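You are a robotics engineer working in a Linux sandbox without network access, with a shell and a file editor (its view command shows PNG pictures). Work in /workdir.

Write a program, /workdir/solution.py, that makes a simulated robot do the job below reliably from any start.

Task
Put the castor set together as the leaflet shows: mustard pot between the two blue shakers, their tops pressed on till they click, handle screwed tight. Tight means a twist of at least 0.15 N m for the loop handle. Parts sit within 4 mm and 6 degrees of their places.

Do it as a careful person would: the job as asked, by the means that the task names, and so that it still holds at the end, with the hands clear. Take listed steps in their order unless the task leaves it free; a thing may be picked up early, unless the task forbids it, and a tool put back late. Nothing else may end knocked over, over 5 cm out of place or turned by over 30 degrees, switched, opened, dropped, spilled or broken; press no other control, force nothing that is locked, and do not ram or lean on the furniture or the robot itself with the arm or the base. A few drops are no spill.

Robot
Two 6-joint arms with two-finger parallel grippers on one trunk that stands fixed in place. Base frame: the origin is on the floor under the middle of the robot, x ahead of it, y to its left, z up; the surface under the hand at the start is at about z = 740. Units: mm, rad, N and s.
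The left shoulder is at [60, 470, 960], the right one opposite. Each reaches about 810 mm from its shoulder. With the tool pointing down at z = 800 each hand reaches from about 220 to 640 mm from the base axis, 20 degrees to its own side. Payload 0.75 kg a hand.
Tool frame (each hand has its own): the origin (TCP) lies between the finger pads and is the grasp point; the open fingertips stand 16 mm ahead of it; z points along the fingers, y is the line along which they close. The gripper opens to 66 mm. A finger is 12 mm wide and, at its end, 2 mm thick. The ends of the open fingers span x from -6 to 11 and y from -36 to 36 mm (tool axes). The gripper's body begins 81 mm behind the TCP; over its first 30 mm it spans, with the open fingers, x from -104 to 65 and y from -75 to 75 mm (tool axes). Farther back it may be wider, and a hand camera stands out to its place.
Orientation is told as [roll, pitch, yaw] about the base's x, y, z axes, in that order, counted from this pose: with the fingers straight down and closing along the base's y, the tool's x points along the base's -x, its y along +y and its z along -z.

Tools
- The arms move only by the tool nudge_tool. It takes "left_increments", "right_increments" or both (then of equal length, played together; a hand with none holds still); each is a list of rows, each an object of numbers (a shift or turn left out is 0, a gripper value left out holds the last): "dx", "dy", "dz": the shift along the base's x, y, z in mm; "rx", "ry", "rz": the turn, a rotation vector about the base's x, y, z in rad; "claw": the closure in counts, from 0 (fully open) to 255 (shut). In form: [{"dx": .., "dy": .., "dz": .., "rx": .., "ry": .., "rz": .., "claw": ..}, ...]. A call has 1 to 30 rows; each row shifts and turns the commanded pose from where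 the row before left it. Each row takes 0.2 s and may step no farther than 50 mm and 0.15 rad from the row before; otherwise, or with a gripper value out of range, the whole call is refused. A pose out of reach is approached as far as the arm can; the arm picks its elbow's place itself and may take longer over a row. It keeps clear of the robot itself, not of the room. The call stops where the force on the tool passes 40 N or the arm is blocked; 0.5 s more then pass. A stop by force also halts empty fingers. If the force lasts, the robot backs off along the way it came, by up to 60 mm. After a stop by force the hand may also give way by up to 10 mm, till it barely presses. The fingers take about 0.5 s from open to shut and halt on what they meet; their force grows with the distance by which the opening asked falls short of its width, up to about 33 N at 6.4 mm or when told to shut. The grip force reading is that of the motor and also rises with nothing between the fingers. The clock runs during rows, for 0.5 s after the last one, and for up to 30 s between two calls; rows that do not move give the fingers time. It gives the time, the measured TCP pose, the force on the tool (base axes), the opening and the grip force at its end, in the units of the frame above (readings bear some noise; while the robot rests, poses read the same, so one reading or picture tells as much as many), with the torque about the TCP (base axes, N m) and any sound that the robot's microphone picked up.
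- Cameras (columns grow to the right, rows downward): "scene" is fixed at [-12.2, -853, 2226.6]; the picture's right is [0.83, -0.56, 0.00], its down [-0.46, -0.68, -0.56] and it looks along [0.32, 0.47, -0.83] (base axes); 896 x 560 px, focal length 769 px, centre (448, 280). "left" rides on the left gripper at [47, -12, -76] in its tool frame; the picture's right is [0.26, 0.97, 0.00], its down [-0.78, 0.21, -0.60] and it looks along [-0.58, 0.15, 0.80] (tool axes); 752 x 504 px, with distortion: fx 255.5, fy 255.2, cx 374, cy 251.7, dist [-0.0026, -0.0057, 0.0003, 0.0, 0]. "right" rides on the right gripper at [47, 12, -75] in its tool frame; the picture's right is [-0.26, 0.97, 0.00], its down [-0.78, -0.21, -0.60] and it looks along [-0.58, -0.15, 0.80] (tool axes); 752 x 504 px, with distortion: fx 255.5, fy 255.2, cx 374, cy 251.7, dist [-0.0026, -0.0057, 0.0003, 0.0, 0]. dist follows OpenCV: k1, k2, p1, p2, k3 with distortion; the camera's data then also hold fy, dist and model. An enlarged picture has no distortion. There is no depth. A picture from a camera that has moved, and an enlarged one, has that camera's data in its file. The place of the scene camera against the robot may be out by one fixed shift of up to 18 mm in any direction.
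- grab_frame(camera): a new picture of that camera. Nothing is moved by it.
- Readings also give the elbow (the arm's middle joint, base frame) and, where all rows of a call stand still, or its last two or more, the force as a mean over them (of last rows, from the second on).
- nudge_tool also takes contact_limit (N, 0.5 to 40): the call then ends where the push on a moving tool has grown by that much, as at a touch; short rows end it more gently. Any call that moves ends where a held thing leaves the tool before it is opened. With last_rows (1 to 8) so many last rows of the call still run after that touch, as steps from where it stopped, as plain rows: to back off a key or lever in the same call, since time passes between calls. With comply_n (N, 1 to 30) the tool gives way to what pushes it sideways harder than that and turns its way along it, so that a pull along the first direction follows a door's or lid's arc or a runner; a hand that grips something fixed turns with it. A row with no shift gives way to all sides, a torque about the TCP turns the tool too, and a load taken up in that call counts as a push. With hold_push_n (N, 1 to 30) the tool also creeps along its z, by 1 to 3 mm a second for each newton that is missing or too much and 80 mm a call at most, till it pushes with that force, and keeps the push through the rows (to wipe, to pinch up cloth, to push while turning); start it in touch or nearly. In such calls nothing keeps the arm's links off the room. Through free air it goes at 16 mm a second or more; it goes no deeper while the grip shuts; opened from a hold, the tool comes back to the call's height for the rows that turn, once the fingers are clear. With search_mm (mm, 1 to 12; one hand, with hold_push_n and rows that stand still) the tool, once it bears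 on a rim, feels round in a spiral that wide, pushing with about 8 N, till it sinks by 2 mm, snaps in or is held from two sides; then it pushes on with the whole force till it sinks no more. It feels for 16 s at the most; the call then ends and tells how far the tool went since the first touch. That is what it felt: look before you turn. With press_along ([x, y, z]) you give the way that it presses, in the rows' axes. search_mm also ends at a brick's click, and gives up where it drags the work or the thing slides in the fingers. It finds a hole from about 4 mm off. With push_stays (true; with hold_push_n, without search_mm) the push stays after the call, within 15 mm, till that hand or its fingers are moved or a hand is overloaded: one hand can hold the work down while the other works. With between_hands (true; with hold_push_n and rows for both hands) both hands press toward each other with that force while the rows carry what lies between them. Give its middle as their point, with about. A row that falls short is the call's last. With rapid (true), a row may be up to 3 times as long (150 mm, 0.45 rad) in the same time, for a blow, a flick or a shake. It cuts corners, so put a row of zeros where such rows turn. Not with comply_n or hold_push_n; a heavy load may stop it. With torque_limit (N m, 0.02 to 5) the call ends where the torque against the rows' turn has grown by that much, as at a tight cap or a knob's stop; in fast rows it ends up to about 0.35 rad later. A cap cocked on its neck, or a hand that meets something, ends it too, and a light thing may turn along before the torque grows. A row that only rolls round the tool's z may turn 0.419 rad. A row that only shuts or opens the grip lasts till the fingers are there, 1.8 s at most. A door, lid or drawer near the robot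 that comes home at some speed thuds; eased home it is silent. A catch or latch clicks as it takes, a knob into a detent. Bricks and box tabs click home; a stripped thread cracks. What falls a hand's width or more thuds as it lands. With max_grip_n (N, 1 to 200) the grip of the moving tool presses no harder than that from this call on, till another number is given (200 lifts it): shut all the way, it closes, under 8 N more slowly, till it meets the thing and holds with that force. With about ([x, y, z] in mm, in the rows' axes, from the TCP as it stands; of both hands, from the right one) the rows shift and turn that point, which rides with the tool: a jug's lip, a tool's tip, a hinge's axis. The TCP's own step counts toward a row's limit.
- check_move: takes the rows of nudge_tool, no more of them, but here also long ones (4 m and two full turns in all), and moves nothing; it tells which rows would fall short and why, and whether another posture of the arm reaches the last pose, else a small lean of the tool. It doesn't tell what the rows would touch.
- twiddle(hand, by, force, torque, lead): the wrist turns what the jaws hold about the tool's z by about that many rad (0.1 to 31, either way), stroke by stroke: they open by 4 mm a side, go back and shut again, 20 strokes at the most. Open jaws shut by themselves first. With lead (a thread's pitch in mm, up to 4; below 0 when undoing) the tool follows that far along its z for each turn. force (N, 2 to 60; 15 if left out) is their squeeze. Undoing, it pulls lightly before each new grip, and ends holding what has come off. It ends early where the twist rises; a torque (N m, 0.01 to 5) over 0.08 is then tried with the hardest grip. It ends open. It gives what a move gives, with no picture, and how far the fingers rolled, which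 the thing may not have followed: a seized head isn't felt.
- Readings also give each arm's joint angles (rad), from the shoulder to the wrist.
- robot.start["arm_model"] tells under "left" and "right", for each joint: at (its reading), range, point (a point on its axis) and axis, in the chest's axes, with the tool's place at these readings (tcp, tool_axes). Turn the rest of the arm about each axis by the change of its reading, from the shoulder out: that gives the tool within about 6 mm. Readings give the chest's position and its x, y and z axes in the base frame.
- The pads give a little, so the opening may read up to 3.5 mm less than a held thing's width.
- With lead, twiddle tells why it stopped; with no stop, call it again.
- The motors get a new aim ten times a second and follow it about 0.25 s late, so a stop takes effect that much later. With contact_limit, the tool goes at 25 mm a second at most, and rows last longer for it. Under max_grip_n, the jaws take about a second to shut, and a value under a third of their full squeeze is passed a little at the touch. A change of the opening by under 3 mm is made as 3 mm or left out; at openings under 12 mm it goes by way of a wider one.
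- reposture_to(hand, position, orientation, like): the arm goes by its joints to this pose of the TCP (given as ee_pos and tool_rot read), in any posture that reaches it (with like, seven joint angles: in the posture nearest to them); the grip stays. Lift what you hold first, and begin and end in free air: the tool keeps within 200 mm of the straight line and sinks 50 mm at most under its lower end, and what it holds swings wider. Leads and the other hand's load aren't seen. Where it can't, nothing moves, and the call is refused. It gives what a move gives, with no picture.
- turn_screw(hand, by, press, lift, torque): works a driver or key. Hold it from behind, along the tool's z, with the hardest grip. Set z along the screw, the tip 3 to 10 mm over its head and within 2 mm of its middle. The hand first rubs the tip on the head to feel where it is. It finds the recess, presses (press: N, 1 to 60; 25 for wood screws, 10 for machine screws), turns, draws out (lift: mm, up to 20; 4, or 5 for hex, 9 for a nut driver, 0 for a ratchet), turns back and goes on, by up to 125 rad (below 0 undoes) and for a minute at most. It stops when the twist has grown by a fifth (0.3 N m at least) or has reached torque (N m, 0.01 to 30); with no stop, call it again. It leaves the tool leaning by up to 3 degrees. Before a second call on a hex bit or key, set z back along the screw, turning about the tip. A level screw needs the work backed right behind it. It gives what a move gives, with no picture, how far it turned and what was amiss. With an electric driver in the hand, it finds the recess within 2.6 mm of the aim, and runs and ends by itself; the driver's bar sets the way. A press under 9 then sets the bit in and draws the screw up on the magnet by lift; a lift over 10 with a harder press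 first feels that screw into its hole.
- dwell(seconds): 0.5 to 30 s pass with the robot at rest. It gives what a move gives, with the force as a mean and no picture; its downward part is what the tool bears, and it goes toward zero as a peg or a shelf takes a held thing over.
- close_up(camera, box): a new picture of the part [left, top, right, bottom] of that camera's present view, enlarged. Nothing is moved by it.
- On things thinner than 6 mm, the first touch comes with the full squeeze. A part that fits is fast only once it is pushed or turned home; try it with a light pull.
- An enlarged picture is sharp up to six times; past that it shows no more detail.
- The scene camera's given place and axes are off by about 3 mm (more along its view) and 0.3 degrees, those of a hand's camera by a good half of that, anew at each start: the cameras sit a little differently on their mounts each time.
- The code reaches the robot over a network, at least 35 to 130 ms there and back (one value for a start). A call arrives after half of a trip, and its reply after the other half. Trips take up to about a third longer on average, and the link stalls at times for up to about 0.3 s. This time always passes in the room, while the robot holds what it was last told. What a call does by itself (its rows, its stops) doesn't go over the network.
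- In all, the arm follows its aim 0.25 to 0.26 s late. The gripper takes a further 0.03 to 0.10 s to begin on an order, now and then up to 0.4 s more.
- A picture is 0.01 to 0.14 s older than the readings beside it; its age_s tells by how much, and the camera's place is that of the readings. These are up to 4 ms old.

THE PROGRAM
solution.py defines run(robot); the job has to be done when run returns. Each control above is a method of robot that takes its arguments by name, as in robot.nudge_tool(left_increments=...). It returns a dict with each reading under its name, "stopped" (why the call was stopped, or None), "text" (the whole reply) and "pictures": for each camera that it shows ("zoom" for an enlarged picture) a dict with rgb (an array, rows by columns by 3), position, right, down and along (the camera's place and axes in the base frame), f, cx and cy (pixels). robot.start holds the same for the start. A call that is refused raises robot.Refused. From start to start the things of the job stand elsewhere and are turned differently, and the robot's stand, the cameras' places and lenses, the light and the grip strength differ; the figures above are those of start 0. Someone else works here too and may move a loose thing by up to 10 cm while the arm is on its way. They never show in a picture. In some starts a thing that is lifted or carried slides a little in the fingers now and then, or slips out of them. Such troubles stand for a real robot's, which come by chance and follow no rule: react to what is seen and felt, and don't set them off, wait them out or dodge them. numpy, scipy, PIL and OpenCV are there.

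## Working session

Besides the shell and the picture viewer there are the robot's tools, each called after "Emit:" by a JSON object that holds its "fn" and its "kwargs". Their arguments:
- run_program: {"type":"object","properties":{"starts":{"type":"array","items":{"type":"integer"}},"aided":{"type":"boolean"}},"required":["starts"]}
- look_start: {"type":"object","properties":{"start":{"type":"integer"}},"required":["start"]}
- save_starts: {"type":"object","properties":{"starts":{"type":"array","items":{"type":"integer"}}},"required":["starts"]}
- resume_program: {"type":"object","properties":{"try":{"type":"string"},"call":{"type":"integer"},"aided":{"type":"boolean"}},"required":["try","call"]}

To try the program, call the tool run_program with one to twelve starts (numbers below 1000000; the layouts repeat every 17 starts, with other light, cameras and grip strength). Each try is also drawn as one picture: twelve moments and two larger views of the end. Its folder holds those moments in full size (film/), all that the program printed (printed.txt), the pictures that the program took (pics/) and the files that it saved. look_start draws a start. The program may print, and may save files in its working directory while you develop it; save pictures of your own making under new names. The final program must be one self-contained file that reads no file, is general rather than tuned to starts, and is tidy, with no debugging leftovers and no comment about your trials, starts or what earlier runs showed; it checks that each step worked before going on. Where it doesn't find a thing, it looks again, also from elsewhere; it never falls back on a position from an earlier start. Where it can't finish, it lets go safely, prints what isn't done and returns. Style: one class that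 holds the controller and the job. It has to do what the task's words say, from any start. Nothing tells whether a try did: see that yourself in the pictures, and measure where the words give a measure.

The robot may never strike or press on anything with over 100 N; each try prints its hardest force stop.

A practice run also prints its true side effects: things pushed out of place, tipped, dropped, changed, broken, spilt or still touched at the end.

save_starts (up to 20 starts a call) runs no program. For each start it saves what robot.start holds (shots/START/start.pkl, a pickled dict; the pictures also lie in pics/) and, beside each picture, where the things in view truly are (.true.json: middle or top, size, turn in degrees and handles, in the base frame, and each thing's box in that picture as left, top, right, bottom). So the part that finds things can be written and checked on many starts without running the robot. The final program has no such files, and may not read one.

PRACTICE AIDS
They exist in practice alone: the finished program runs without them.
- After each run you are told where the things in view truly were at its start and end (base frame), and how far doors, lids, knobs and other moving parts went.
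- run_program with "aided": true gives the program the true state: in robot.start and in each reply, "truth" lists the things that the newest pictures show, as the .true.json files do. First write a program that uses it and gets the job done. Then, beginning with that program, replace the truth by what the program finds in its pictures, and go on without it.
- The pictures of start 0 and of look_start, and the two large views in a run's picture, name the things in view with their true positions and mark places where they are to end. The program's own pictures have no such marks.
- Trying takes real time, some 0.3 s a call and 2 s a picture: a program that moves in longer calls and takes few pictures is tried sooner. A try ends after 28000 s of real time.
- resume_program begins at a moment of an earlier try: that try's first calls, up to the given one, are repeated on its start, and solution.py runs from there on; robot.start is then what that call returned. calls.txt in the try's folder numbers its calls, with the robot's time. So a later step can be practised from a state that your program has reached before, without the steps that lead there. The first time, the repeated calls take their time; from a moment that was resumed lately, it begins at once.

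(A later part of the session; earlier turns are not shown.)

```bash
cd /workdir && sed -n 960,1400p solution.py
```

```text
    ways += [shift(share * place.rise * Z) @ poses for share in (0.5, 1)]
    ways = np.array(ways)
    costs = posture_costs(arm, ways).max(0)
    good = np.isfinite(costs)
    if not good.any():
        return costs
    points = carry(ways[:, good], hand_points(opening))
    loose = np.where(np.arange(points.shape[2]) < 2 * len(FINGER_POINTS), 0, 6)
    gaps = (np.minimum(clearance(things, points, 15), clearance(supports, points, 15) + 3) - loose).min((0, 2))
    costs[good] += np.where(gaps > 2, np.square(np.maximum(7 - gaps, 0) / 4), np.inf)
    return costs


def picking_costs(hold, part, rise, things, supports):
    """What it costs to pick a part up with a hold, from each of its sides."""
    tools = part.pose @ grasps(hold, hold.sides)
    costs = working_costs(hold.arm, tools, hold.width + 12, new_place(part.pose, rise), things, supports)
    for opening, least in ((hold.width + 10, 1), (hold.width, -1.5)):
        good = np.flatnonzero(np.isfinite(costs))
        costs[good[clearance([part], carry(tools[good], hand_points(opening)), 5).min(1) < least]] = np.inf
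    return costs


def holds_for(arms, part):
    """Each arm with each grip on a part at many pitches; those like a hold that has failed are in doubt.

    A far part also gets the holds that reach it at finer pitches, and with the fingers' very tips.
    """
    holds, usual = [], [(pitch, 0) for pitch in range(-150, 151, 10)]
    far = min(length(middle_of(part) - arm.shoulder) for arm in arms) > FAR
    finer = list(product(np.arange(-148.5, 150, 3), (0, 4.5))) if far else []
    for arm, (height, width, sides, cost), (pitch, short) in product(arms, GRIPS[part.kind], usual + finer):
        hold = Record(arm=arm, height=height, width=width, sides=sides, pitch=np.radians(pitch), short=short)
        hold.doubt = cost + 0.3 * short + 0.5 * sum(
            plan.arm is arm and plan.height == height and abs(plan.pitch - hold.pitch) < 0.2 for plan in part.failed)
        hold.guess = posture_costs(arm, part.pose @ grasps(hold, sides)).min()
        if np.isfinite(hold.guess) or (pitch, short) in usual:
            holds.append(hold)
    return holds


def plan_move(arms, part, goals, stages, things, supports):
    """The first move of the cheapest chain that brings a part to a goal, by way of up to two stages.

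    What a hold costs at a place is first guessed from the posture alone, and worked out fully only
    when a chain that uses it is the best so far.
    """
    rise = max([25] + [goal.rise for goal in goals if length(place_of(goal.pose) - place_of(part.pose)) < 45])
    places = [new_place(part.pose, rise)] + goals + stages
    is_goal = [0 < number <= len(goals) for number in range(len(places))]
    holds = holds_for(arms, part)
    poses = np.array([place.pose for place in places])[1:, None]
    costs = np.column_stack([hold.doubt + np.r_[hold.guess, posture_costs(hold.arm, poses @ grasps(hold, AZIMUTHS)).min(1)]
                             for hold in holds])
    extras, best_poses = np.array([np.inf] + [place.cost for place in places[1:]]), {}
    while True:
        to_go = [np.where(is_goal, 0, np.inf)]
        for _ in range(2):
            onward = (costs + (extras + to_go[-1])[:, None]).min(0)
            to_go.append(np.minimum(to_go[0], (costs + onward).min(1)))
        chain, here = [], 0
        while not is_goal[here]:
            totals = costs[here] + costs + (extras + to_go.pop())[:, None]
            if np.isinf(totals.min()):
                return None
            there, number = np.unravel_index(totals.argmin(), totals.shape)
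            chain, here = chain + [(here, number), (there, number)], there
        unknown = [link for link in chain if link not in best_poses]
        if not unknown:
            (_, number), (there, _) = chain[:2]
            return Record(part=part, place=places[there], grasp=inverse(part.pose) @ best_poses[chain[0]],
                          put=best_poses[chain[1]], cost=sum(costs[link] + places[link[0]].cost / 2 for link in chain),
                          moves=len(chain) // 2, rise=rise, gap=holds[number].width + 12, **vars(holds[number]))
        here, number = unknown[0]
        hold, place = holds[number], places[here]
        tools = place.pose @ grasps(hold, AZIMUTHS if here else hold.sides)
        options = (working_costs(hold.arm, tools, hold.width + 8, place, things, supports) if here
                   else picking_costs(hold, part, rise, things, supports))
        costs[here, number], best_poses[here, number] = options.min() + hold.doubt, tools[options.argmin()]


def plan_stroke(arms, handle, things):
    """A flat grasp of the seated handle's loop from which the wrist can roll on by half a turn."""
    plans, top = [], place_of(handle.pose, LOOP_TOP * Z)
    for arm, tilt in product(arms, np.arange(0, 0.7, 0.05)):
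        poses = radial_pose(arm, top, tilt, np.radians(np.arange(0, 360, 2)))
        rolls = joints_for(arm, poses)[:, 5]
        square = np.abs(poses[:, :3, 1] @ handle.pose[:3, 0]) + (rolls < -2.8) + (rolls > 0.4)
        pose = poses[square.argmin()] @ shift(-X)
        sweep = min(np.pi, 2.8 - joints_for(arm, pose)[5])
        ways = pose @ spin(Z, np.linspace(0, sweep, 9))
        if clearance(things, carry(ways, hand_points(30))).min() > 5:
            cost = posture_costs(arm, radial_pose(arm, top, tilt) @ shift(np.outer([0, -45], Z))).max() + 3 * tilt
            plans.append(Record(arm=arm, part=handle, grasp=inverse(handle.pose) @ pose, width=8, gap=26,
                                sweep=sweep, cost=cost))
    return cheapest(plans, "no hand can turn the handle")


def cheapest(plans, complaint):
    if not any(np.isfinite(plan.cost) for plan in plans):
        raise RuntimeError(complaint)
    return min(plans, key=lambda plan: plan.cost)


def find_way(arm, goal, things):
    """Joint readings that lead an arm and its load to a goal, lifted on the way as far as needed."""
    points = hand_points(arm.opening)
    if arm.held:
        points = np.r_[points, carry(arm.grip, arm.held.solid.edges[::len(arm.held.solid.edges) // 300 + 1, 0])]
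    ends = tool_pose(arm, np.array([arm.q, goal]))
    end_gaps = clearance(things, carry(ends, points), 25).min(1)

    def is_clear(a, b):
        poses = tool_pose(arm, np.linspace(a, b, int(np.abs(b - a) @ [30, 30, 25, 10, 12, 6]) + 2))
        needed = (end_gaps - 1.5 + 0.15 * length(place_of(poses)[:, None] - place_of(ends))).min(1)
        return (clearance(things, carry(poses, points), 25).min(1) >= np.minimum(needed, 22)).all()

    lifts = np.outer([0, 0.1, 0.2, 0.35, 0.55], -np.eye(6)[1])
    detours = lifts[3] + np.random.default_rng(0).normal(size=(25, 6)) * [0.15, 0.1, 0.25, 0.1, 0.25, 0.1]
    for offsets in (lifts, np.r_[lifts, detours]):
        exits, entries = ([end] + [q for q in np.clip(end + offsets[1:], JOINT_LOW, JOINT_HIGH) if is_clear(end, q)][:6]
                          for end in (arm.q, goal))
        for a, b in sorted(product(exits, entries), key=lambda pair: length(pair[0] - arm.q) + length(pair[1] - goal)):
            if is_clear(a, b):
                return [q for q in (a, b) if q is not arm.q and q is not goal] + [goal]
    return None


PATIENCE = 150  # how many steps the job may take; one that fails counts as several
THREAD = 6 * np.pi  # about how far the handle turns till it is tight


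class CastorSet:
    """The controller of the two arms, and the job. A step that fails raises RuntimeError."""

    def __init__(self, robot):
        self.robot, self.reply = robot, robot.start
        self.arms = {hand: new_arm(hand, robot.start) for hand in ("left", "right")}
        pictures = robot.start["pictures"]
        given = camera_pose(pictures["scene"])
        self.scene = Record(given=given, pose=given, errors=np.zeros(6))
        self.lenses = {name: dict(f=data["f"], centre=np.array([data["cx"], data["cy"]]) - 0.5,
                                  size=np.array(data["rgb"].shape[1::-1]), clear=None)
                       for name, data in pictures.items()}
        self.parts = [new_part(kind) for kind in LEAFLET_ORDER]
        self.stand, self.handle, self.at_hand = self.parts[0], self.parts[-1], None
        self.room, self.ground, self.preparations, self.turned, self.tight = [], None, 0, 0.0, False
        self.patience, self.chance = PATIENCE, np.random.default_rng(0)

    def other(self, arm):
        return next(other for other in self.arms.values() if other is not arm)

    def things(self, *left_out):
        """The room and the parts, where they were last seen, but not those held or left out."""
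        left_out += tuple(arm.held for arm in self.arms.values())
        return self.room + [part for part in self.parts if not any(part is out for out in left_out)]

    def lost(self):
        return [part for part in self.parts if part.lost]

    def seated(self):
        return [part for part in self.parts if part.seat]

    # ------------------------------------------------------------ moving

    def call(self, name, **arguments):
        """Calls a control and takes over its readings."""
        reply = getattr(self.robot, name)(**arguments)
        for hand, arm in self.arms.items():
            if hand + "_ee_pos" in reply:
                arm.q = backward(shift(-arm.shoulder) @ read_pose(reply, hand))
                arm.opening = reply[hand + "_width"]
                self.reply = reply
            if arm.held:
                arm.held.pose = tool_pose(arm) @ arm.grip
        if self.at_hand and re.search("heard:.*(snap|click)", reply.get("text", "")):
            self.at_hand.clicked = True
        return reply

    def command(self, arm, aims, **options):
        """Sends rows that take the joints' aim through some values."""
        steps = []
        for aim in aims + 2 * aims[-1:]:
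            step = step_between(forward(arm.aim), forward(aim))
            count = int(max(length(step[:3]) / 49, length(step[3:]) / 0.148)) + 1
            steps += [step / count] * count
            arm.aim = aim
        rows = [dict(zip(("dx", "dy", "dz", "rx", "ry", "rz"), step.tolist())) for step in steps]
        arm.parked = False
        for first in range(0, len(rows), 30):
            reply = self.call("nudge_tool", **{arm.hand + "_increments": rows[first:first + 30]}, **options)
            if reply["stopped"]:
                arm.slack = np.zeros(6)
                arm.aim = aim_for(arm.q, arm.slack)
                raise RuntimeError(f"the {arm.hand} arm was stopped: {reply['stopped']}")

    def drive(self, arm, path, touching=False):
        """Runs through joint readings, leading each joint by what friction holds it back."""
        aims, here, driven = [arm.aim], arm.q, np.zeros(6, bool)
        for q in path:
            moving = np.abs(q - here) > 0.001
            arm.slack = np.where(moving, np.sign(q - here), arm.slack)
            here, driven = np.where(moving, q, here), driven | moving
            aims.append(np.where(moving, aim_for(here, arm.slack), aims[-1]))
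        self.command(arm, aims[1:])
        if not touching:
            arm.aim = np.where(driven, aim_for(arm.q, arm.slack), arm.aim)

    def swing(self, arm, corners, pace=1.3):
        """Goes through free air by straight moves of the joints."""
        path = []
        for start, goal in zip([arm.q] + corners, corners):
            poses = tool_pose(arm, np.linspace(start, goal, 9))
            way = sum(length(step_between(a, b).reshape(2, 3)) for a, b in zip(poses, poses[1:]))
            path += [start + share * (goal - start) for share in eased(int(max(way / [32, 0.1]) / pace) + 2)]
        self.drive(arm, path)

    def travel(self, arm, pose):
        """Goes to a pose round all that is known, parking the other arm if that is in the way."""
        other, goal = self.other(arm), joints_for(arm, pose)
        if joint_margin(arm, pose) < 0:
            raise RuntimeError(f"a pose is out of the {arm.hand} arm's reach")
        near = clearance(obstacles_of(other), carry(pose, hand_points(arm.opening))).min() < 25
        corners = None if near else find_way(arm, goal, self.things() + obstacles_of(other))
        if corners is None and not (other.parked or other.held):
            self.park(other)
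            corners = find_way(arm, goal, self.things() + obstacles_of(other))
        if corners is None:
            raise RuntimeError(f"there is no clear way for the {arm.hand} arm")
        self.swing(arm, corners, 0.9 if arm.held else 1.3)

    def park(self, arm):
        if not arm.parked:
            goal = joints_for(arm, radial_pose(arm, arm.shoulder + [240, 40 * arm.side, 60], 0.2, -0.8 * arm.side))
            corners = find_way(arm, goal, self.things() + obstacles_of(self.other(arm)))
            self.swing(arm, corners or [arm.q - [0, 0.35, 0, 0, 0, 0], goal])
            arm.parked = True

    def slide(self, arm, pose, stride=10.0, touching=False):
        """Goes to a pose along a straight line."""
        start = tool_pose(arm)
        step = step_between(start, pose)
        count = int(max(length(step[:3]) / stride, length(step[3:]) / 0.06)) + 1
        path = [arm.q]
        for share in eased(count):
            q = joints_for(arm, stepped(start, share * step))
            if np.abs(q - path[-1]).max() > 0.35 or (q - JOINT_LOW < -0.06).any() or (q - JOINT_HIGH > 0.02).any():
                break
            path.append(q)
        self.drive(arm, path, touching)

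    def settle(self, arm, pose, point=PAD, tolerance=0.6, tries=7):
        """Brings a point of the tool exactly to its place, using as few joints as will do."""
        def miss(q):
            now = tool_pose(arm, q)
            offset = place_of(pose, point) - place_of(now, point)
            return np.r_[offset * [1, 1, 0.35], rotvec_of(pose @ inverse(now)) * [35, 35, 15]]

        for attempt in range(tries):
            error = miss(arm.q)
            if length(error) < tolerance:
                break
            slopes = np.column_stack([(error - miss(arm.q + 0.001 * e)) / 0.001 for e in np.eye(6)])
            options = []
            for used in np.array(list(product([0, 1], repeat=6))[1:]):
                change = np.linalg.lstsq(slopes * used, error, rcond=0.01)[0]
                scatter = slopes * used * (0.0007 + 0.1 * DEAD_BAND)
                options.append((((error - slopes @ change) ** 2).sum() + (scatter ** 2).sum(), change))
            change = min(options, key=lambda option: option[0])[1]
            change = np.where(np.abs(change) > 0.0003, change + np.sign(change) * 0.0007, 0)
            slack = np.where(change, np.sign(change), arm.slack)
            self.command(arm, [arm.aim + (1.0 if attempt < 2 else 0.8) * (change + (slack - arm.slack) * DEAD_BAND)])
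            arm.slack = slack
        if length(miss(arm.q)) > 2 * tolerance + 0.5:
            self.push(arm, tool_pose(arm), 0, point)
        arm.aim = aim_for(arm.q, arm.slack)

    def push(self, arm, pose, force, point):
        """Aims the joints so that a point of the tool, at a pose, presses straight down with a force."""
        down = -jacobian(arm, point)[2]
        arm.slack = np.sign(down) * (np.abs(down) > 40) * (force > 0)
        aim = aim_for(joints_for(arm, pose), arm.slack) + force * down / STIFFNESS
        count = int(np.abs(aim - arm.aim).max() / 0.008) + 1
        if count > 60:
            raise RuntimeError(f"the {arm.hand} arm cannot press here")
        self.command(arm, list(np.linspace(arm.aim, aim, count + 1)[1:]))

    def set_jaws(self, arm, opening, force=200):
        """Opens the fingers to a width, or with none shuts them with a force."""
        claw = int(np.clip(round(255 * (1 - opening / FULL_OPENING)), 0, 255))
        self.call("nudge_tool", **{arm.hand + "_increments": [{"claw": claw}, {"dz": 0.0}]}, max_grip_n=force)

    # ------------------------------------------------------------ taking pictures

    def picture(self, camera, box=None):
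        """A picture of a camera, or of a part of its view, with the camera's true pose."""
        box = [0, 0, *self.lenses[camera]["size"]] if box is None else box
        data = self.call("close_up", camera=camera, box=[int(v) for v in box])["pictures"]["zoom"]
        view = Record(camera=camera, rgb=np.ascontiguousarray(data["rgb"]), f=data["f"], features=None,
                      centre=np.array([data["cx"], data["cy"]]) - 0.5, pose=self.scene.pose, clear=None)
        if camera in self.arms:
            arm = self.arms[camera]
            view.q = backward(shift(-arm.shoulder) @ camera_pose(data) @ inverse(arm.given_mount))
            view.pose = tool_pose(arm, view.q) @ arm.mount
        view.size, view.blockers = np.array(view.rgb.shape[1::-1]), self.lens(camera).blockers
        view.clear = clear_pixels(view)
        return prepare_edges(view)

    def lens(self, camera):
        """A camera's whole view as it is now, with the pieces of the robot that can be in its way."""
        own = self.arms.get(camera)
        pose = tool_pose(own) @ own.mount if own else self.scene.pose
        blockers = planes_of([piece for arm in self.arms.values() if arm is not own for piece in arm_pieces(arm)], 2, pose)
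        if own:
            blockers += planes_of(finger_pieces(own.opening), 0.8, own.mount)
        return Record(pose=pose, blockers=blockers, **self.lenses[camera])

    def tiles(self, camera, spots, grain):
        """Enlarged pictures, of about grain mm a pixel, of those spots that a camera sees now."""
        lens, views = self.lens(camera), []
        pixels, depth = project(lens, spots[in_sight(lens, spots)])
        while len(pixels):
            windows = np.clip(np.outer(lens.f * grain / depth, lens.size), lens.size / 6, lens.size)
            inside = (np.abs(pixels - pixels[:, None]) < 0.43 * windows[:, None]).all(-1)
            best = np.argmax(inside @ (1 / inside.sum(0)))
            if views and inside[best].sum() < 5:
                break
            middle = (pixels[inside[best]].min(0) + pixels[inside[best]].max(0)) / 2
            corner = np.clip(middle - windows[best] / 2, 0, lens.size - windows[best])
            views.append(self.picture(camera, [*corner, *(corner + windows[best])]))
            pixels, depth = pixels[~inside[best]], depth[~inside[best]]
        return views

    def open_to(self, eye, spots, ignored):
        """Which spots no known thing hides from an eye."""
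        steps = np.minimum(np.r_[4:160:6, 160:560:16], length(eye - spots)[:, None])
        sight = spots[:, None] + unit(eye - spots)[:, None] * steps[..., None]
        return clearance(self.things(*ignored, *self.lost()), sight, 0).min(1) > -0.5

    def glance(self, spots, ignored=(), cameras=("left", "right", "scene")):
        """One picture of some spots from each camera that sees a good part of them as it stands."""
        views = []
        for camera in cameras:
            lens = self.lens(camera)
            seen = in_sight(lens, spots) & self.open_to(place_of(lens.pose), spots, ignored)
            pixels, depth = project(lens, spots[seen])
            if seen.mean() > 0.25 and depth.mean() / lens.f / 6 < 0.6:
                share = np.clip(max((np.ptp(pixels, axis=0) + 16 * lens.f / depth.min()) / lens.size),
                                max(0.17 * lens.f / depth.mean(), 1 / 6), 1)
                corner = np.clip((pixels.min(0) + pixels.max(0) - share * lens.size) / 2, 0, (1 - share) * lens.size)
                views.append(self.picture(camera, [*corner, *(corner + share * lens.size)]))
        return views

    def viewpoints(self, arm, spots, grain, ignored, count):
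        """Free poses of a hand, each with the directions from which its camera sees some spots."""
        other, chance = self.other(arm), self.chance
        targets = spots[chance.integers(len(spots), size=2000)] + chance.normal(size=(2000, 3)) * [30, 30, 0]
        aims = turn(chance.normal(size=(2000, 3)) * [0.45, 0.45, 0]) @ spin(Z, chance.uniform(-3, 3, 2000)) @ TOOL_DOWN
        backs = chance.uniform([-180, -60, -900 * grain], [-30, 60, -330 * grain], (2000, 3))
        poses = shift(targets) @ aims @ shift(backs * [-1, 1, 1])
        floor = 45 + np.clip(hull_of(self.handle)[:, 2].max(), 885, 940) if self.lost() else 870
        poses = poses[(joint_margin(arm, poses) > 0.1) & (poses[:, 2, 3] > floor)][:2 * count]
        obstacles = self.things() + (obstacles_of(other) if other.held else [])
        poses = poses[clearance(obstacles, carry(poses, hand_points(arm.opening)[::3]), 36).min(1) > 35][:count]
        fingers = planes_of(finger_pieces(arm.opening), 2, arm.mount)
        beyond, options = planes_of(arm_pieces(other) if other.held else [], 2, np.eye(4)), []
        for pose in poses:
            lens = Record(pose=pose @ arm.mount, **self.lenses[arm.hand])
            lens.blockers, eye = fingers + [planes @ lens.pose for planes in beyond], place_of(lens.pose)
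            seen = in_sight(lens, spots) & (length(spots - eye) < 1250 * grain)
            seen[seen] = self.open_to(eye, spots[seen], ignored)
            options.append((arm, pose, unit(eye - spots) * seen[:, None]))
        return options

    def look_around(self, spots, wanted, views, ignored=(), grain=0.45, tiled=True):
        """Adds pictures of the free hands to some views till spots have been seen from several sides."""
        views, options = list(views), None
        while True:
            covered = {}
            for view in views:
                eye = tuple(place_of(view.pose).round())
                covered[eye] = covered.get(eye, False) | in_sight(view, spots)
            sights = [unit(eye - spots) * (seen & self.open_to(eye, spots, ignored))[:, None]
                      for eye, seen in covered.items()]
            need = np.clip(wanted - sum(dot(sight, sight) for sight in sights) + np.zeros(len(spots)), 0, 2)
            if need.mean() < 0.05:
                return views
            if options is None:
                options = [option for arm in self.arms.values() if not arm.held
                           for option in self.viewpoints(arm, spots, grain, ignored, 150 if tiled else 80)]
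            gains = [0.0]
            for arm, pose, sight in options:
                nearest = np.max([dot(sight, other) for other in sights] + [0 * need], 0)
                novelty = np.clip(np.arccos(nearest.clip(0, 1)) / (0.4 if tiled else 0.9), 0, 1)
                effort = np.abs(joints_for(arm, pose) - arm.q).max() + 2 * arm.parked
                gains.append(np.mean(need * length(sight) * novelty) / (1 + 0.1 * effort))
            if max(gains) < (0.05 if tiled else 0.2):
                return views
            arm, pose, sight = options.pop(np.argmax(gains) - 1)
            if find_way(arm, joints_for(arm, pose), self.things() + (obstacles_of(self.other(arm)) if self.other(arm).held else [])):
                self.travel(arm, pose)
                views += (self.tiles(arm.hand, spots[need * length(sight) > 0.01], grain) if tiled
                          else self.glance(spots, ignored, [arm.hand]))

    def observe(self, spots, ignored=(), sides=0):
        """Close pictures of some spots, for which free hands come if more sides are wanted or none is seen."""
        views = self.glance(spots, ignored)
        return self.look_around(spots, sides if views else max(sides, 1.6), views, ignored, 0.3, tiled=False)

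    # ------------------------------------------------------------ finding things

    def calibration_views(self):
        """Shows each hand camera the room from nine postures."""
        for hand, arm in self.arms.items():
            self.park(arm)
            tool = read_pose(self.call("dwell", seconds=2), hand)
            arm.given_mount = inverse(tool) @ camera_pose(self.call("grab_frame", camera=hand)["pictures"][hand])
            set_errors(arm, arm.errors)
        views = [self.picture("scene")]
        for arm in self.arms.values():
            for inward, radius, height, tilt, roll, lean in CALIBRATION_POSTURES:
                bearing = -arm.side * inward
                position = arm.shoulder + [radius * np.cos(bearing), radius * np.sin(bearing), height]
                self.swing(arm, [joints_for(arm, radial_pose(arm, position, tilt, arm.side * roll, arm.side * lean))])
                views.append(self.picture(arm.hand))
            self.park(arm)
        return views

    def find_room(self, views):
        """Finds the board and the leaflet."""
        for view in views:
            prepare_search(view, view.clear)
        self.room = [find_flat(BOARD, views, (430, -250, -1.85), (640, 250, -1.3), BOARD_TOP),
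                     find_flat(LEAFLET, views, (600, -350, -0.4), (850, 350, 0.4), BOARD_TOP - 1),
                     Record(solid=FURNITURE, pose=np.eye(4))]

    def level(self, views):
        """Turns and lifts the calibration so that the board lies level at its height."""
        board, leaflet = (fit(thing, views, [], [3, 3, 3, 0.01, 0.004, 0.004], (2, 1.2, 0.8, 0.5))
                          for thing in self.room[:2])
        level = shift([*place_of(board.pose)[:2], BOARD_TOP]) @ spin(Z, heading(board.pose[:3, 0])) @ inverse(board.pose)
```

```bash
cd /workdir && sed -n 1400,1910p solution.py
```

```text
        level = shift([*place_of(board.pose)[:2], BOARD_TOP]) @ spin(Z, heading(board.pose[:3, 0])) @ inverse(board.pose)
        for item in [board, leaflet, self.scene] + views:
            item.pose = level @ item.pose
        for arm in self.arms.values():
            arm.base = level @ arm.base
        self.ground = ground_of(self.room)

    def spots_near_board(self, spacing, margin):
        x, y = np.mgrid[-420 - margin:421 + margin:spacing, -130 - margin:131 + margin:spacing]
        return carry(self.room[0].pose, np.dstack([x, y, 0.0 * x]).reshape(-1, 3))

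    def survey(self):
        """Calibrates the robot and finds the room and the parts."""
        wide = self.calibration_views()
        for tolerance in (0.2, 0.012):
            calibrate(self.arms, self.scene, wide, tolerance)
        self.find_room(wide)
        for view in wide:
            del view.rgb, view.ridges, view.gaps, view.clear
        spots = self.spots_near_board(40, 100)
        views = self.look_around(spots, 3.5, self.tiles("scene", spots, 0.5))
        calibrate(self.arms, self.scene, wide + views, 0.008)
        self.level(views)
        self.locate(views, self.spots_near_board(5, 145))

    def locate(self, views, spots):
        """Finds lost parts: where they were, in a seat, or around some spots."""
        if any(part.lost for part in [self.stand] + self.seated()):
            self.follow_stand(views, spots)
        for part in self.lost():
            places = [seat.host.pose @ seat.pose for seat in self.seats_for(part.kind) if not part.seat]
            places += [part.pose] if part is self.handle else []
            angles = np.arange(0, np.pi, 0.45) if part.solid.turns[2] else [0]
            others = self.things(part, *[other for other in self.lost() if not other.seat])
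            options = [measure(Record(solid=part.solid, pose=pose), views, others, self.ground)
                       for pose in [part.pose] + [place @ spin(Z, angle) for place in places for angle in angles]]
            best = max(options, key=lambda option: option.score * (1.1 if option is options[0] else 1))
            if best.score > (LEAST_SCORE if part.seat or part is self.stand else SURE_SCORE):
                part.pose = best.pose
                part.lost = not (self.note_seat(part) or part is self.stand or fits_in(part, self.things(*self.lost())))
        loose = [part for part in self.lost() if part is not self.stand]
        for found in find_parts([part.kind for part in loose], views, self.things(*loose), spots):
            part = min((part for part in self.lost() if part.kind == found.kind), key=lambda part: bool(part.seat))
            part.pose, part.seat, part.lost = found.pose, None, False

    def follow_stand(self, views, spots):
        """Shifts and turns the stand and its load, first as one, till they match the pictures."""
        stand, load = self.stand, [self.stand] + self.seated()
        places = [stand.pose] + [found.pose for found in find_parts(["stand"], views, self.things(*load, *self.lost()), spots)]
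        for view in views:
            prepare_search(view, view.clear)
        poses = np.concatenate([place @ spin(Z, np.radians(np.arange(0, 360, 3))) for place in places])
        for spread in (2.0, 1.0, 0.5, 0.0):
            rates = np.mean([rate(part.solid, poses @ inverse(stand.pose) @ part.pose, views, 3.0) for part in load], 0)
            x, y, angle = spread * self.chance.normal(size=(3, 100)) * (np.arange(100) > 0)
            poses = poses[rates.argmax()] @ shift(np.c_[x, y, 0 * x]) @ spin(Z, angle / 60)
        move = poses[0] @ inverse(stand.pose)
        for part in load if rates.max() > LEAST_RATE else []:
            part.pose = move @ part.pose
        for part in load[1:]:
            seen = refit(copy(part), showing(views, part), self.things(part), [1.5, 1.5, 0.3, 0, 0, part.solid.turns[2]])
            if seen.score > SURE_SCORE and seen.evidence > 3 * part.solid.radius:
                part.pose = seen.pose

    def look_for_lost(self):
        """Searches round the places where parts were lost, and then farther and farther out."""
        x, y = np.mgrid[195:900:5, -760:761:5].reshape(2, -1)
        fine = np.c_[x, y, 0.0 * x + BOARD_TOP]
        for reach in (135, 270, 2000):
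            near = np.any([length((fine - middle_of(part))[:, :2]) < reach for part in self.lost()], 0)
            near = near & (np.abs(y - self.room[0].pose[1, 3]) < 600)
            if near.any():
                spots = fine[near & (x % 40 == 0) & (y % 40 == 0)] + 8 * Z
                spots = np.concatenate([spots] + [hull_of(part)[::8] for part in self.lost() if part.seat])
                self.locate(self.look_around(spots, 3.5, self.tiles("scene", spots, 0.5)), fine[near])
        if self.lost():
            self.patience -= 35
            raise RuntimeError(f"the {self.lost()[0].kind} is nowhere to be seen")

    def review(self):
        """Checks the parts that the cameras see as they stand, and finds those that have moved."""
        unchecked = [part for part in self.parts if not part.lost]
        for camera in ("scene", "right", "left"):
            lens = self.lens(camera)
            eye = place_of(lens.pose)
            shown = [part for part in unchecked if length(middle_of(part) - eye) < 3 * lens.f
                     and np.mean(in_sight(lens, hull_of(part)) & self.open_to(eye, hull_of(part), [part])) > 0.55]
            views = self.tiles(camera, np.concatenate([hull_of(part)[::4] for part in shown]), 0.6) if shown else []
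            for part in shown:
                seen = refit(copy(part), showing(views, part), self.things(part), 0.7 * np.r_[1, 1, 0.5, part.solid.turns / 2])
                if seen.evidence > 3 * part.solid.radius:
                    part.lost = seen.score < FAINT_SCORE or length(middle_of(seen) - middle_of(part)) > 5
                    unchecked = [other for other in unchecked if other is not part]
        self.look_for_lost()
    # ------------------------------------------------------------ handling parts

    def grip(self, plan):
        """Looks at a part once more and shuts the fingers on it."""
        arm, part = plan.arm, plan.part
        back = 26 - carry(inverse(plan.grasp), part.solid.hull)[:, 2].min()
        self.set_jaws(arm, plan.gap)
        self.travel(arm, part.pose @ plan.grasp @ shift(-back * Z))
        views, seen = self.glance(hull_of(part), [part]), copy(part)
        if part.seat:
            refit(seen, views, self.things(part), [1.2, 1.2, 1, 0, 0, 0.08])
        else:
            measure(seen, views, self.things(part), self.ground, 1.0)
        if seen.score < LEAST_SCORE or length(middle_of(seen) - middle_of(part)) > 7:
            part.lost = True
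            raise RuntimeError(f"the {part.kind} is no longer where it was")
        part.pose = seen.pose
        pose = part.pose @ plan.grasp
        gap = clearance(self.room, carry(pose, hand_points(plan.width + 6)[:2 * len(FINGER_POINTS)])).min()
        pose = pose @ shift(-max(2.5 - gap, 0) * Z)
        self.settle(arm, pose @ shift(-(back - 5) * Z), tolerance=1.5, tries=3)
        self.slide(arm, pose @ shift(-4 * Z))
        self.settle(arm, pose, tolerance=0.8)
        self.set_jaws(arm, 0)
        arm.plan, plan.start = plan, tool_pose(arm)
        grip = inverse(plan.start) @ part.pose
        arm.grip = shift(-place_of(grip, place_of(plan.grasp, PAD))[1] * Y) @ grip
        if not max(plan.width - 7, 2.5) < arm.opening < plan.width + 5:
            raise RuntimeError(f"the fingers did not get the {part.kind}")

    def take(self, plan):
        self.grip(plan)
        plan.arm.held = plan.part
        self.slide(plan.arm, shift(plan.rise * Z) @ tool_pose(plan.arm))

    def line_up(self, host, guest, views, spread):
        """Measures the part on which another is to sit, and lines each picture up on it."""
        others, seen = self.things(host, guest) + [guest], copy(host)
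        refit(seen, views, others, spread * np.array([1, 1, 0.3, 0, 0, host.solid.turns[2]]))
        if seen.evidence < 40:
            return
        if seen.score < LEAST_SCORE:
            host.lost = True
            raise RuntimeError(f"the {host.kind} is no longer where it was")
        host.pose = seen.pose
        for view in views:
            axes = shift(middle_of(host) - place_of(view.pose)) @ view.pose
            seen = fit(copy(host), [view], others, [0.7, 0.7, 0, 0, 0, 0], (0.8, 0.5, 0.4), axes)
            if seen.score > SURE_SCORE and seen.evidence > 40:
                view.pose = host.pose @ inverse(seen.pose) @ view.pose

    def measure_held(self, arm, views, spread):
        """Measures how the held part sits between the fingers."""
        part, tool = arm.held, tool_pose(arm)
        refit(part, views, self.things(), spread * np.array([1, 0.5, 1.2, 0.015, 0.03, 0.01]), tool @ shift(PAD))
        if part.score < FAINT_SCORE:
            raise RuntimeError(f"the {part.kind} is not in the fingers as it should be")
        arm.grip = inverse(tool) @ part.pose

    def tool_for(self, plan, place, height):
        """The tool's pose, near the planned one, at which the held part is at a height over a place."""
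        pose = plan.put @ plan.arm.grip
        pose = turn(arc(pose[:3, 2], place[:3, 2])) @ pose
        pose = shift(place_of(place) + height * Z - place_of(pose)) @ pose @ inverse(plan.arm.grip)
        if joint_margin(plan.arm, pose) < -0.04:
            raise RuntimeError(f"the {plan.part.kind} sits too far askew in the fingers")
        return pose

    def lower(self, plan, place, height, force=3.0):
        """Lowers the held part to a height over a place or till it bears; tells how high it then is."""
        arm = plan.arm
        self.slide(arm, self.tool_for(plan, place, height), stride=5, touching=True)
        for _ in range(4):
            now = arm.held.pose[2, 3] - place[2, 3]
            if now < height + 1.5:
                break
            self.push(arm, self.tool_for(plan, place, now), min(force, now - height), place_of(arm.grip))
            if arm.held.pose[2, 3] - place[2, 3] > now - 0.4:
                break
        return arm.held.pose[2, 3] - place[2, 3]

    def let_go(self, arm):
        """Takes the push off, opens the fingers and draws them back till they are clear."""
        plan = arm.plan
        self.push(arm, tool_pose(arm), 0, PAD)
        arm.held = arm.plan = None
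        self.set_jaws(arm, max(plan.gap - 4, arm.opening + 8))
        clear = tool_pose(arm) @ shift((carry(arm.grip, plan.part.solid.hull)[:, 2].min() - 26) * Z)
        for _ in range(3):
            if length(place_of(clear) - place_of(tool_pose(arm))) > 7:
                self.slide(arm, clear, stride=6)

    def set_down(self, plan):
        """Puts the held part on a free place."""
        arm, part = plan.arm, plan.part
        self.travel(arm, self.tool_for(plan, plan.place.pose, 25))
        self.measure_held(arm, self.observe(hull_of(part)), 1.5)
        self.slide(arm, self.tool_for(plan, plan.place.pose, 8))
        self.settle(arm, self.tool_for(plan, plan.place.pose, 4), place_of(arm.grip), 1.0, 4)
        self.lower(plan, plan.place.pose, -3, 2.0)
        self.let_go(arm)
        self.look_after(part)

    def look_after(self, part):
        """Measures a part that has just been left on the ground."""
        part.lost = measure(part, self.observe(hull_of(part), [part]), self.things(part), self.ground).score < SURE_SCORE

    def set_in(self, plan):
        """Lines the held part up over its seat and lowers it into that, again if it lands on the rim."""
        arm, part, seat = plan.arm, plan.part, plan.place.seat
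        host = seat.host

        def look(sides, spread):
            rim = carry(host.pose @ seat.pose, np.c_[circle(0, 0, seat.rim), [seat.entry] * 12])
            spots = np.r_[hull_of(part)[::3], rim, rim]
            views = self.observe(spots, [host], sides)
            self.line_up(host, part, views, spread)
            self.measure_held(arm, views, spread)

        self.travel(arm, self.tool_for(plan, host.pose @ seat.pose, plan.place.rise))
        look(0, 1.5)
        for attempt in range(4):
            self.slide(arm, self.tool_for(plan, host.pose @ seat.pose, seat.entry + 8))
            look(1.6 + attempt, 0.8)
            place = host.pose @ seat.pose
            self.settle(arm, self.tool_for(plan, place, seat.entry + 3), place_of(arm.grip), 0.5)
            if self.lower(plan, place, seat.entry - 6) < seat.entry - 3:
                return self.lower(plan, place, -2)
        raise RuntimeError(f"the {part.kind} does not go into its seat")

    def press_home(self, arm, top):
        """Presses on a top's crown with the shut fingertips, harder and harder till it clicks."""
        self.set_jaws(arm, 0)
        tool = tool_pose(arm)
        tip = FINGER_POINTS[carry(tool, FINGER_POINTS)[:, 2].argmin()] * [1, 0, 1]
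        pose = shift(place_of(top.pose, top.solid.high[2] * Z) - place_of(tool, tip)) @ tool
        self.slide(arm, shift(10 * Z) @ pose, stride=6)
        self.settle(arm, shift(5 * Z) @ pose, tip, 0.8)
        self.slide(arm, pose, stride=3, touching=True)
        lead = np.zeros(3)
        for force in (4, 8, 12, 16, 20, 24, 28, 32):
            drift = place_of(tool_pose(arm), tip) - place_of(pose, tip)
            if top.clicked or length(drift) > 7:
                break
            lead = np.r_[np.clip(lead - 0.7 * drift, -5, 5)[:2], drift[2]]
            self.push(arm, shift(lead) @ pose, force, tip)
        self.push(arm, tool_pose(arm), 0, tip)
        self.slide(arm, shift(15 * Z) @ pose @ shift(-15 * Z))
        self.set_jaws(arm, 40)
        if not top.clicked:
            raise RuntimeError("the top does not click")

    def check_seat(self, part, host):
        """Looks whether a part that has just been let go sits in its seat."""
        for sides in (0, 2.5):
            views = self.observe(hull_of(part), [part], sides)
            self.line_up(host, part, views, 0.8)
            seen = refit(copy(part), views, self.things(part), 0.8 * np.r_[1, 1, 1, part.solid.turns])
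            if seen.score > LEAST_SCORE:
                part.pose = seen.pose
                if self.note_seat(part):
                    return
        part.lost = True
        raise RuntimeError(f"the {part.kind} does not sit in its seat")

    def twist(self, plan):
        """Rolls the wrist till the stroke ends, or the torque stays high or pries the fingers apart."""
        arm, left = plan.arm, plan.sweep
        openings, torques = [arm.opening], [0.0]
        while left > 0.01 and not self.tight:
            roll = np.eye(6)[5] * min(0.1 if torques[-1] > 0.3 else 0.2, left)
            self.command(arm, [arm.aim + roll / 2, arm.aim + roll])
            self.turned, left = self.turned + roll[5], left - roll[5]
            openings.append(arm.opening)
            torques.append(-np.dot(self.reply[arm.hand + "_ft_torque"], tool_pose(arm)[:3, 2]))
            pried = arm.opening > min(openings) + 3
            self.tight = min(torques[-2:]) > (0.3 if pried else 0.45 if self.turned > THREAD - 4 else 0.6)
        across = heading(tool_pose(arm)[:3, 1])
        plan.part.pose = shift(place_of(plan.part.pose)) @ spin(Z, across + np.pi / 2)

    # ------------------------------------------------------------ the job

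    def seats_for(self, kind):
        """The free seats for a kind of part, as the leaflet has them."""
        host_kind, height, entry, rim = SEATS.get(kind, [None] * 4)
        hosts = [part for part in self.parts
                 if part.kind == host_kind and not part.lost and (part.seat or part is self.stand)]
        taken = [part.seat for part in self.parts if part.seat]
        rings = [None]
        if host_kind == "frame":
            filled = {part.seat.ring: part.kind for part in self.parts if part.seat and part.seat.ring is not None}
            rings = {ring for first in range(5) for ring in range(5)
                     if RING_ORDER[(ring - first) % 5] == kind and ring not in filled
                     and all(RING_ORDER[(other - first) % 5] == filled[other] for other in filled)}
        return [Record(host=host, ring=ring, entry=entry, rim=rim,
                       pose=shift(height * Z) if ring is None else RING_PLACES[ring] @ shift(height * Z))
                for host in hosts for ring in rings
                if host_kind in ("stand", "frame") or not any(seat.host is host for seat in taken)]

    def note_seat(self, part):
        """Tells the seat in which a part is, if any, and then sets its pose upright at that height."""
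        part.seat = None
        for seat in self.seats_for(part.kind):
            place = seat.host.pose @ seat.pose
            offset, lean = place_of(part.pose) - place_of(place), arc(part.pose[:3, 2], place[:3, 2])
            if length(offset[:2]) < 8 and abs(offset[2]) < 3.6 and length(lean) < 0.09 and (part.clicked or part.kind != "top"):
                part.seat, part.pose = seat, shift(-offset[2] * Z) @ turn(lean, middle_of(part)) @ part.pose
        return part.seat

    def stages_for(self, part):
        """Free and level places on the table and the board where a part can wait for another grip."""
        x, y = np.mgrid[250:560:15, -520:521:15].reshape(2, -1)
        spots, stages = np.c_[x, y, 0.0 * x], []
        disc = np.concatenate([np.c_[circle(0, 0, radius, 16), [0] * 16] for radius in (10, 25, 40, 55)])
        disc = disc * max(1, part.solid.radius / 50)
        heights = ground_height(self.ground, spots[:, None] + disc[:32])
        spots[:, 2] = heights.max(1)
        gaps = clearance(self.loose_things(part), spots[:, None] + disc + 12 * Z).min(1)
        spots = spots[(np.ptp(heights, axis=1) < 1) & (gaps > 12) & (np.abs(y - self.room[0].pose[1, 3]) < 480)]
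        spots = spots[np.argsort(np.abs(spots[:, 1]) + 1.5 * np.abs(spots[:, 0] - 300))]
        while len(spots):
            stages.append(new_place(shift(spots[0]), cost=2.5))
            if part.kind in RESTING_TILTS:
                lying = spin(Y, RESTING_TILTS[part.kind]) @ spin(Z, np.pi / 2) @ shift(-part.solid.middle)
                lying = shift(spots[0]) @ spin(Z, AZIMUTHS[::4]) @ lying
                stages += [new_place(pose, cost=4.0) for pose in lay_down(part.solid, lying, self.ground)]
            spots = spots[length(spots - spots[0]) > 100]
        return stages

    def loose_things(self, *left_out):
        return [thing for thing in self.things(*left_out) if thing.solid is not BOARD and thing.solid is not FURNITURE]

    def supports(self):
        return [thing for thing in self.room if thing.solid is not LEAFLET]

    def plans_for(self, part, goals, stages=(), ignored=()):
        """A list of the best move for a part, which is empty if there is none."""
        plan = plan_move(self.arms.values(), part, goals, list(stages), self.loose_things(part, *ignored), self.supports())
        return [plan] if plan else []

    def plans_aside(self, part):
        """A list of the best move that takes a part well away from where it is."""
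        return self.plans_for(part, [stage for stage in self.stages_for(part)
                                     if length(place_of(stage.pose) - middle_of(part)) > 120])

    def plans_to_free(self, part, goals, stages=(), limit=np.inf):
        """A list of the best move for a loose neighbour without which a part gets to a goal within a cost."""
        near = sorted((other for other in self.parts[1:] if not other.seat and other is not part),
                      key=lambda other: length(middle_of(other) - middle_of(part)))
        for count, other in enumerate(near[:6], 1):
            if any(plan.cost < limit for plan in self.plans_for(part, goals, stages, near[:count])):
                if plans := self.plans_aside(other):
                    return plans
        return []

    def plan(self, kind):
        """The next move for the handiest waiting part of a kind, or for a part that is in its way."""
        goals = [new_place(seat.host.pose @ seat.pose, seat.entry + 25, seat=seat) for seat in self.seats_for(kind)]
        waiting, plans = [part for part in self.parts if part.kind == kind and not part.seat], []
        for staged, part in product((False, True), waiting):
            if not any(plan.cost < 2.5 for plan in plans):
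                plans += self.plans_for(part, goals, self.stages_for(part) if staged else [])
        least = min([plan.cost for plan in plans] + [np.inf])
        for part in waiting if least > 7 else []:
            if freeing := self.plans_to_free(part, goals, self.stages_for(part), least - 2):
                return freeing[0]
        for part in [] if plans else waiting:
            part.lost = True
        return cheapest(plans, f"no hand can bring the {kind} to its seat")

    def costs_past(self, holds, part, solid, step=(0, 0, 0)):
        """What each of some holds on a part costs past the leaflet and a solid at the stand's place, or beside it."""
        things = [self.room[1], Record(solid=solid, pose=shift(step) @ self.stand.pose)]
        return (picking_costs(hold, part, 25, things, self.supports()).min() + hold.doubt for hold in holds)

    def misplacement(self, points):
        """How far points are from places where the stand is in easy reach and cannot tip over the board's edge."""
        inside = ([420, 130] - np.abs(carry(inverse(self.room[0].pose), points)[..., :2])).min(-1)
        distance = np.min([length((points - arm.shoulder)[..., :2]) for arm in self.arms.values()], 0)
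        return np.maximum(np.minimum(47 - inside, inside + 90), 0) + np.maximum(distance - 655, 0)

    def free_steps(self):
        """The steps by which the stand can be slid without meeting anything, the best first."""
        x, y = np.mgrid[-96:97:12, -96:97:12].reshape(2, -1)
        steps = np.c_[x, y, 0.0 * x]
        steps = steps[np.argsort(length(steps) + 4 * self.misplacement(place_of(self.stand.pose) + steps))]
        rim = carry(self.stand.pose, np.c_[circle(0, 0, 85, 90), [10] * 90])
        return [step for step in steps
                if step.any() and clearance(self.loose_things(self.stand), rim + step * [[[0.5]], [[1]]]).min() > 6]

    def slide_stand(self, step):
        stand = self.stand
        plan = cheapest(self.plans_for(stand, [new_place(shift(step) @ stand.pose)]), "no hand can slide the stand")
        self.grip(plan)
        plan.arm.held, goal = stand, shift(step) @ tool_pose(plan.arm)
        self.slide(plan.arm, goal, stride=4, touching=True)
        self.slide(plan.arm, shift((place_of(goal) - place_of(tool_pose(plan.arm))) * [1, 1, 0]) @ goal, 4, True)
        self.let_go(plan.arm)
        self.look_after(stand)

    def make_room(self):
        """Slides the empty stand to a good place or fetches a part that its load would cut off; tells if it did."""
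        here = place_of(self.stand.pose)
        steps = [step for step in self.free_steps() if self.misplacement(here + step) < max(self.misplacement(here) - 4, 4)]
        if steps and self.misplacement(here) > 7:
            self.slide_stand(steps[0])
            return True
        for part in self.parts[2:]:
            holds = [hold for hold in holds_for(self.arms.values(), part) if np.isfinite(hold.guess)]
            if not holds or any(map(np.isfinite, self.costs_past(holds, part, LOADED_STAND))):
                continue
            if plans := self.plans_aside(part) or self.plans_to_free(part, self.stages_for(part)):
                self.move(plans[0])
                return True
            costs = [min(self.costs_past(holds, part, self.stand.solid, 0.75 * step)) + length(step) / 30 for step in steps]
            if np.isfinite(costs).any():
                self.slide_stand(steps[np.argmin(costs)])
                return True
        return False

    def move(self, plan):
        """Brings a part to a free place or into its seat."""
        self.at_hand = plan.part
        plan.part.failed.append(plan)
        self.take(plan)
        if plan.place.seat:
            self.set_in(plan)
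            self.let_go(plan.arm)
            if plan.part.kind == "top":
                self.press_home(plan.arm, plan.part)
            self.check_seat(plan.part, plan.place.seat.host)
        else:
            self.set_down(plan)
        plan.part.failed.pop()
        self.at_hand = None

    def screw(self):
        """Turns the handle half a turn at a time till it is tight."""
        while not self.tight:
            if self.turned > 2 * THREAD:
                self.turned, self.handle.lost = 0.0, True
                raise RuntimeError("the handle does not get tight")
            plan = plan_stroke(self.arms.values(), self.handle, self.things(self.handle))
            self.grip(plan)
            self.twist(plan)
            self.let_go(plan.arm)

    def recover(self):
        """Empties the hands after a step that failed, and draws them back."""
        self.call("dwell", seconds=2)
        if self.at_hand:
            self.at_hand.lost, self.at_hand = True, None
        for arm in self.arms.values():
            plan, part = arm.plan, arm.held
            if part and arm.opening < 2.5:
                part.lost = True
            elif part and part is not self.stand and not self.is_entered(plan):
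                self.slide(arm, shift(20 * Z) @ tool_pose(arm))
                self.travel(arm, shift(plan.rise * Z) @ plan.start)
                self.slide(arm, shift(Z) @ plan.start, stride=5, touching=True)
            if plan:
                self.let_go(arm)
                plan.part.lost = True
            elif not arm.parked:
                self.slide(arm, tool_pose(arm) @ shift(-40 * Z))
        for arm in self.arms.values():
            self.park(arm)

    def is_entered(self, plan):
        """Whether the held part is far enough in its seat to stay there."""
        offset = place_of(plan.part.pose) - place_of(plan.place.pose)
        return plan.place.seat and length(offset[:2]) < 10 and offset[2] < plan.place.seat.entry - 3

    def waiting(self):
        return [part.kind for part in self.parts[1:] if part.lost or not part.seat]

    def advance(self):
        """Does the next step of the leaflet."""
        if self.waiting()[:1] == ["frame"] and self.preparations < 8:
            self.preparations += 1
            if self.make_room():
                return
        if self.waiting():
            self.move(self.plan(self.waiting()[0]))
        else:
            self.screw()

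    def assemble(self):
        """Works through the leaflet, taking each trouble as it comes."""
        upset = False
        while self.patience > 0:
            try:
                if upset:
                    self.recover()
                    upset = False
                if self.ground is None:
                    self.survey()
                self.review()
                if self.tight and not self.waiting():
                    break
                self.patience -= 1
                self.advance()
            except Exception as trouble:
                print("Trouble:", trouble)
                self.patience, upset = self.patience - 7, True
        for _ in range(3):
            with suppress(Exception):
                self.recover()
                break
        undone = [f"the {kind} is not in its seat" for kind in self.waiting()] + ["the handle is not tight"] * (not self.tight)
        print("Not done: " + "; ".join(undone) if undone else "The castor set is put together.")


def run(robot):
    CastorSet(robot).assemble()
```

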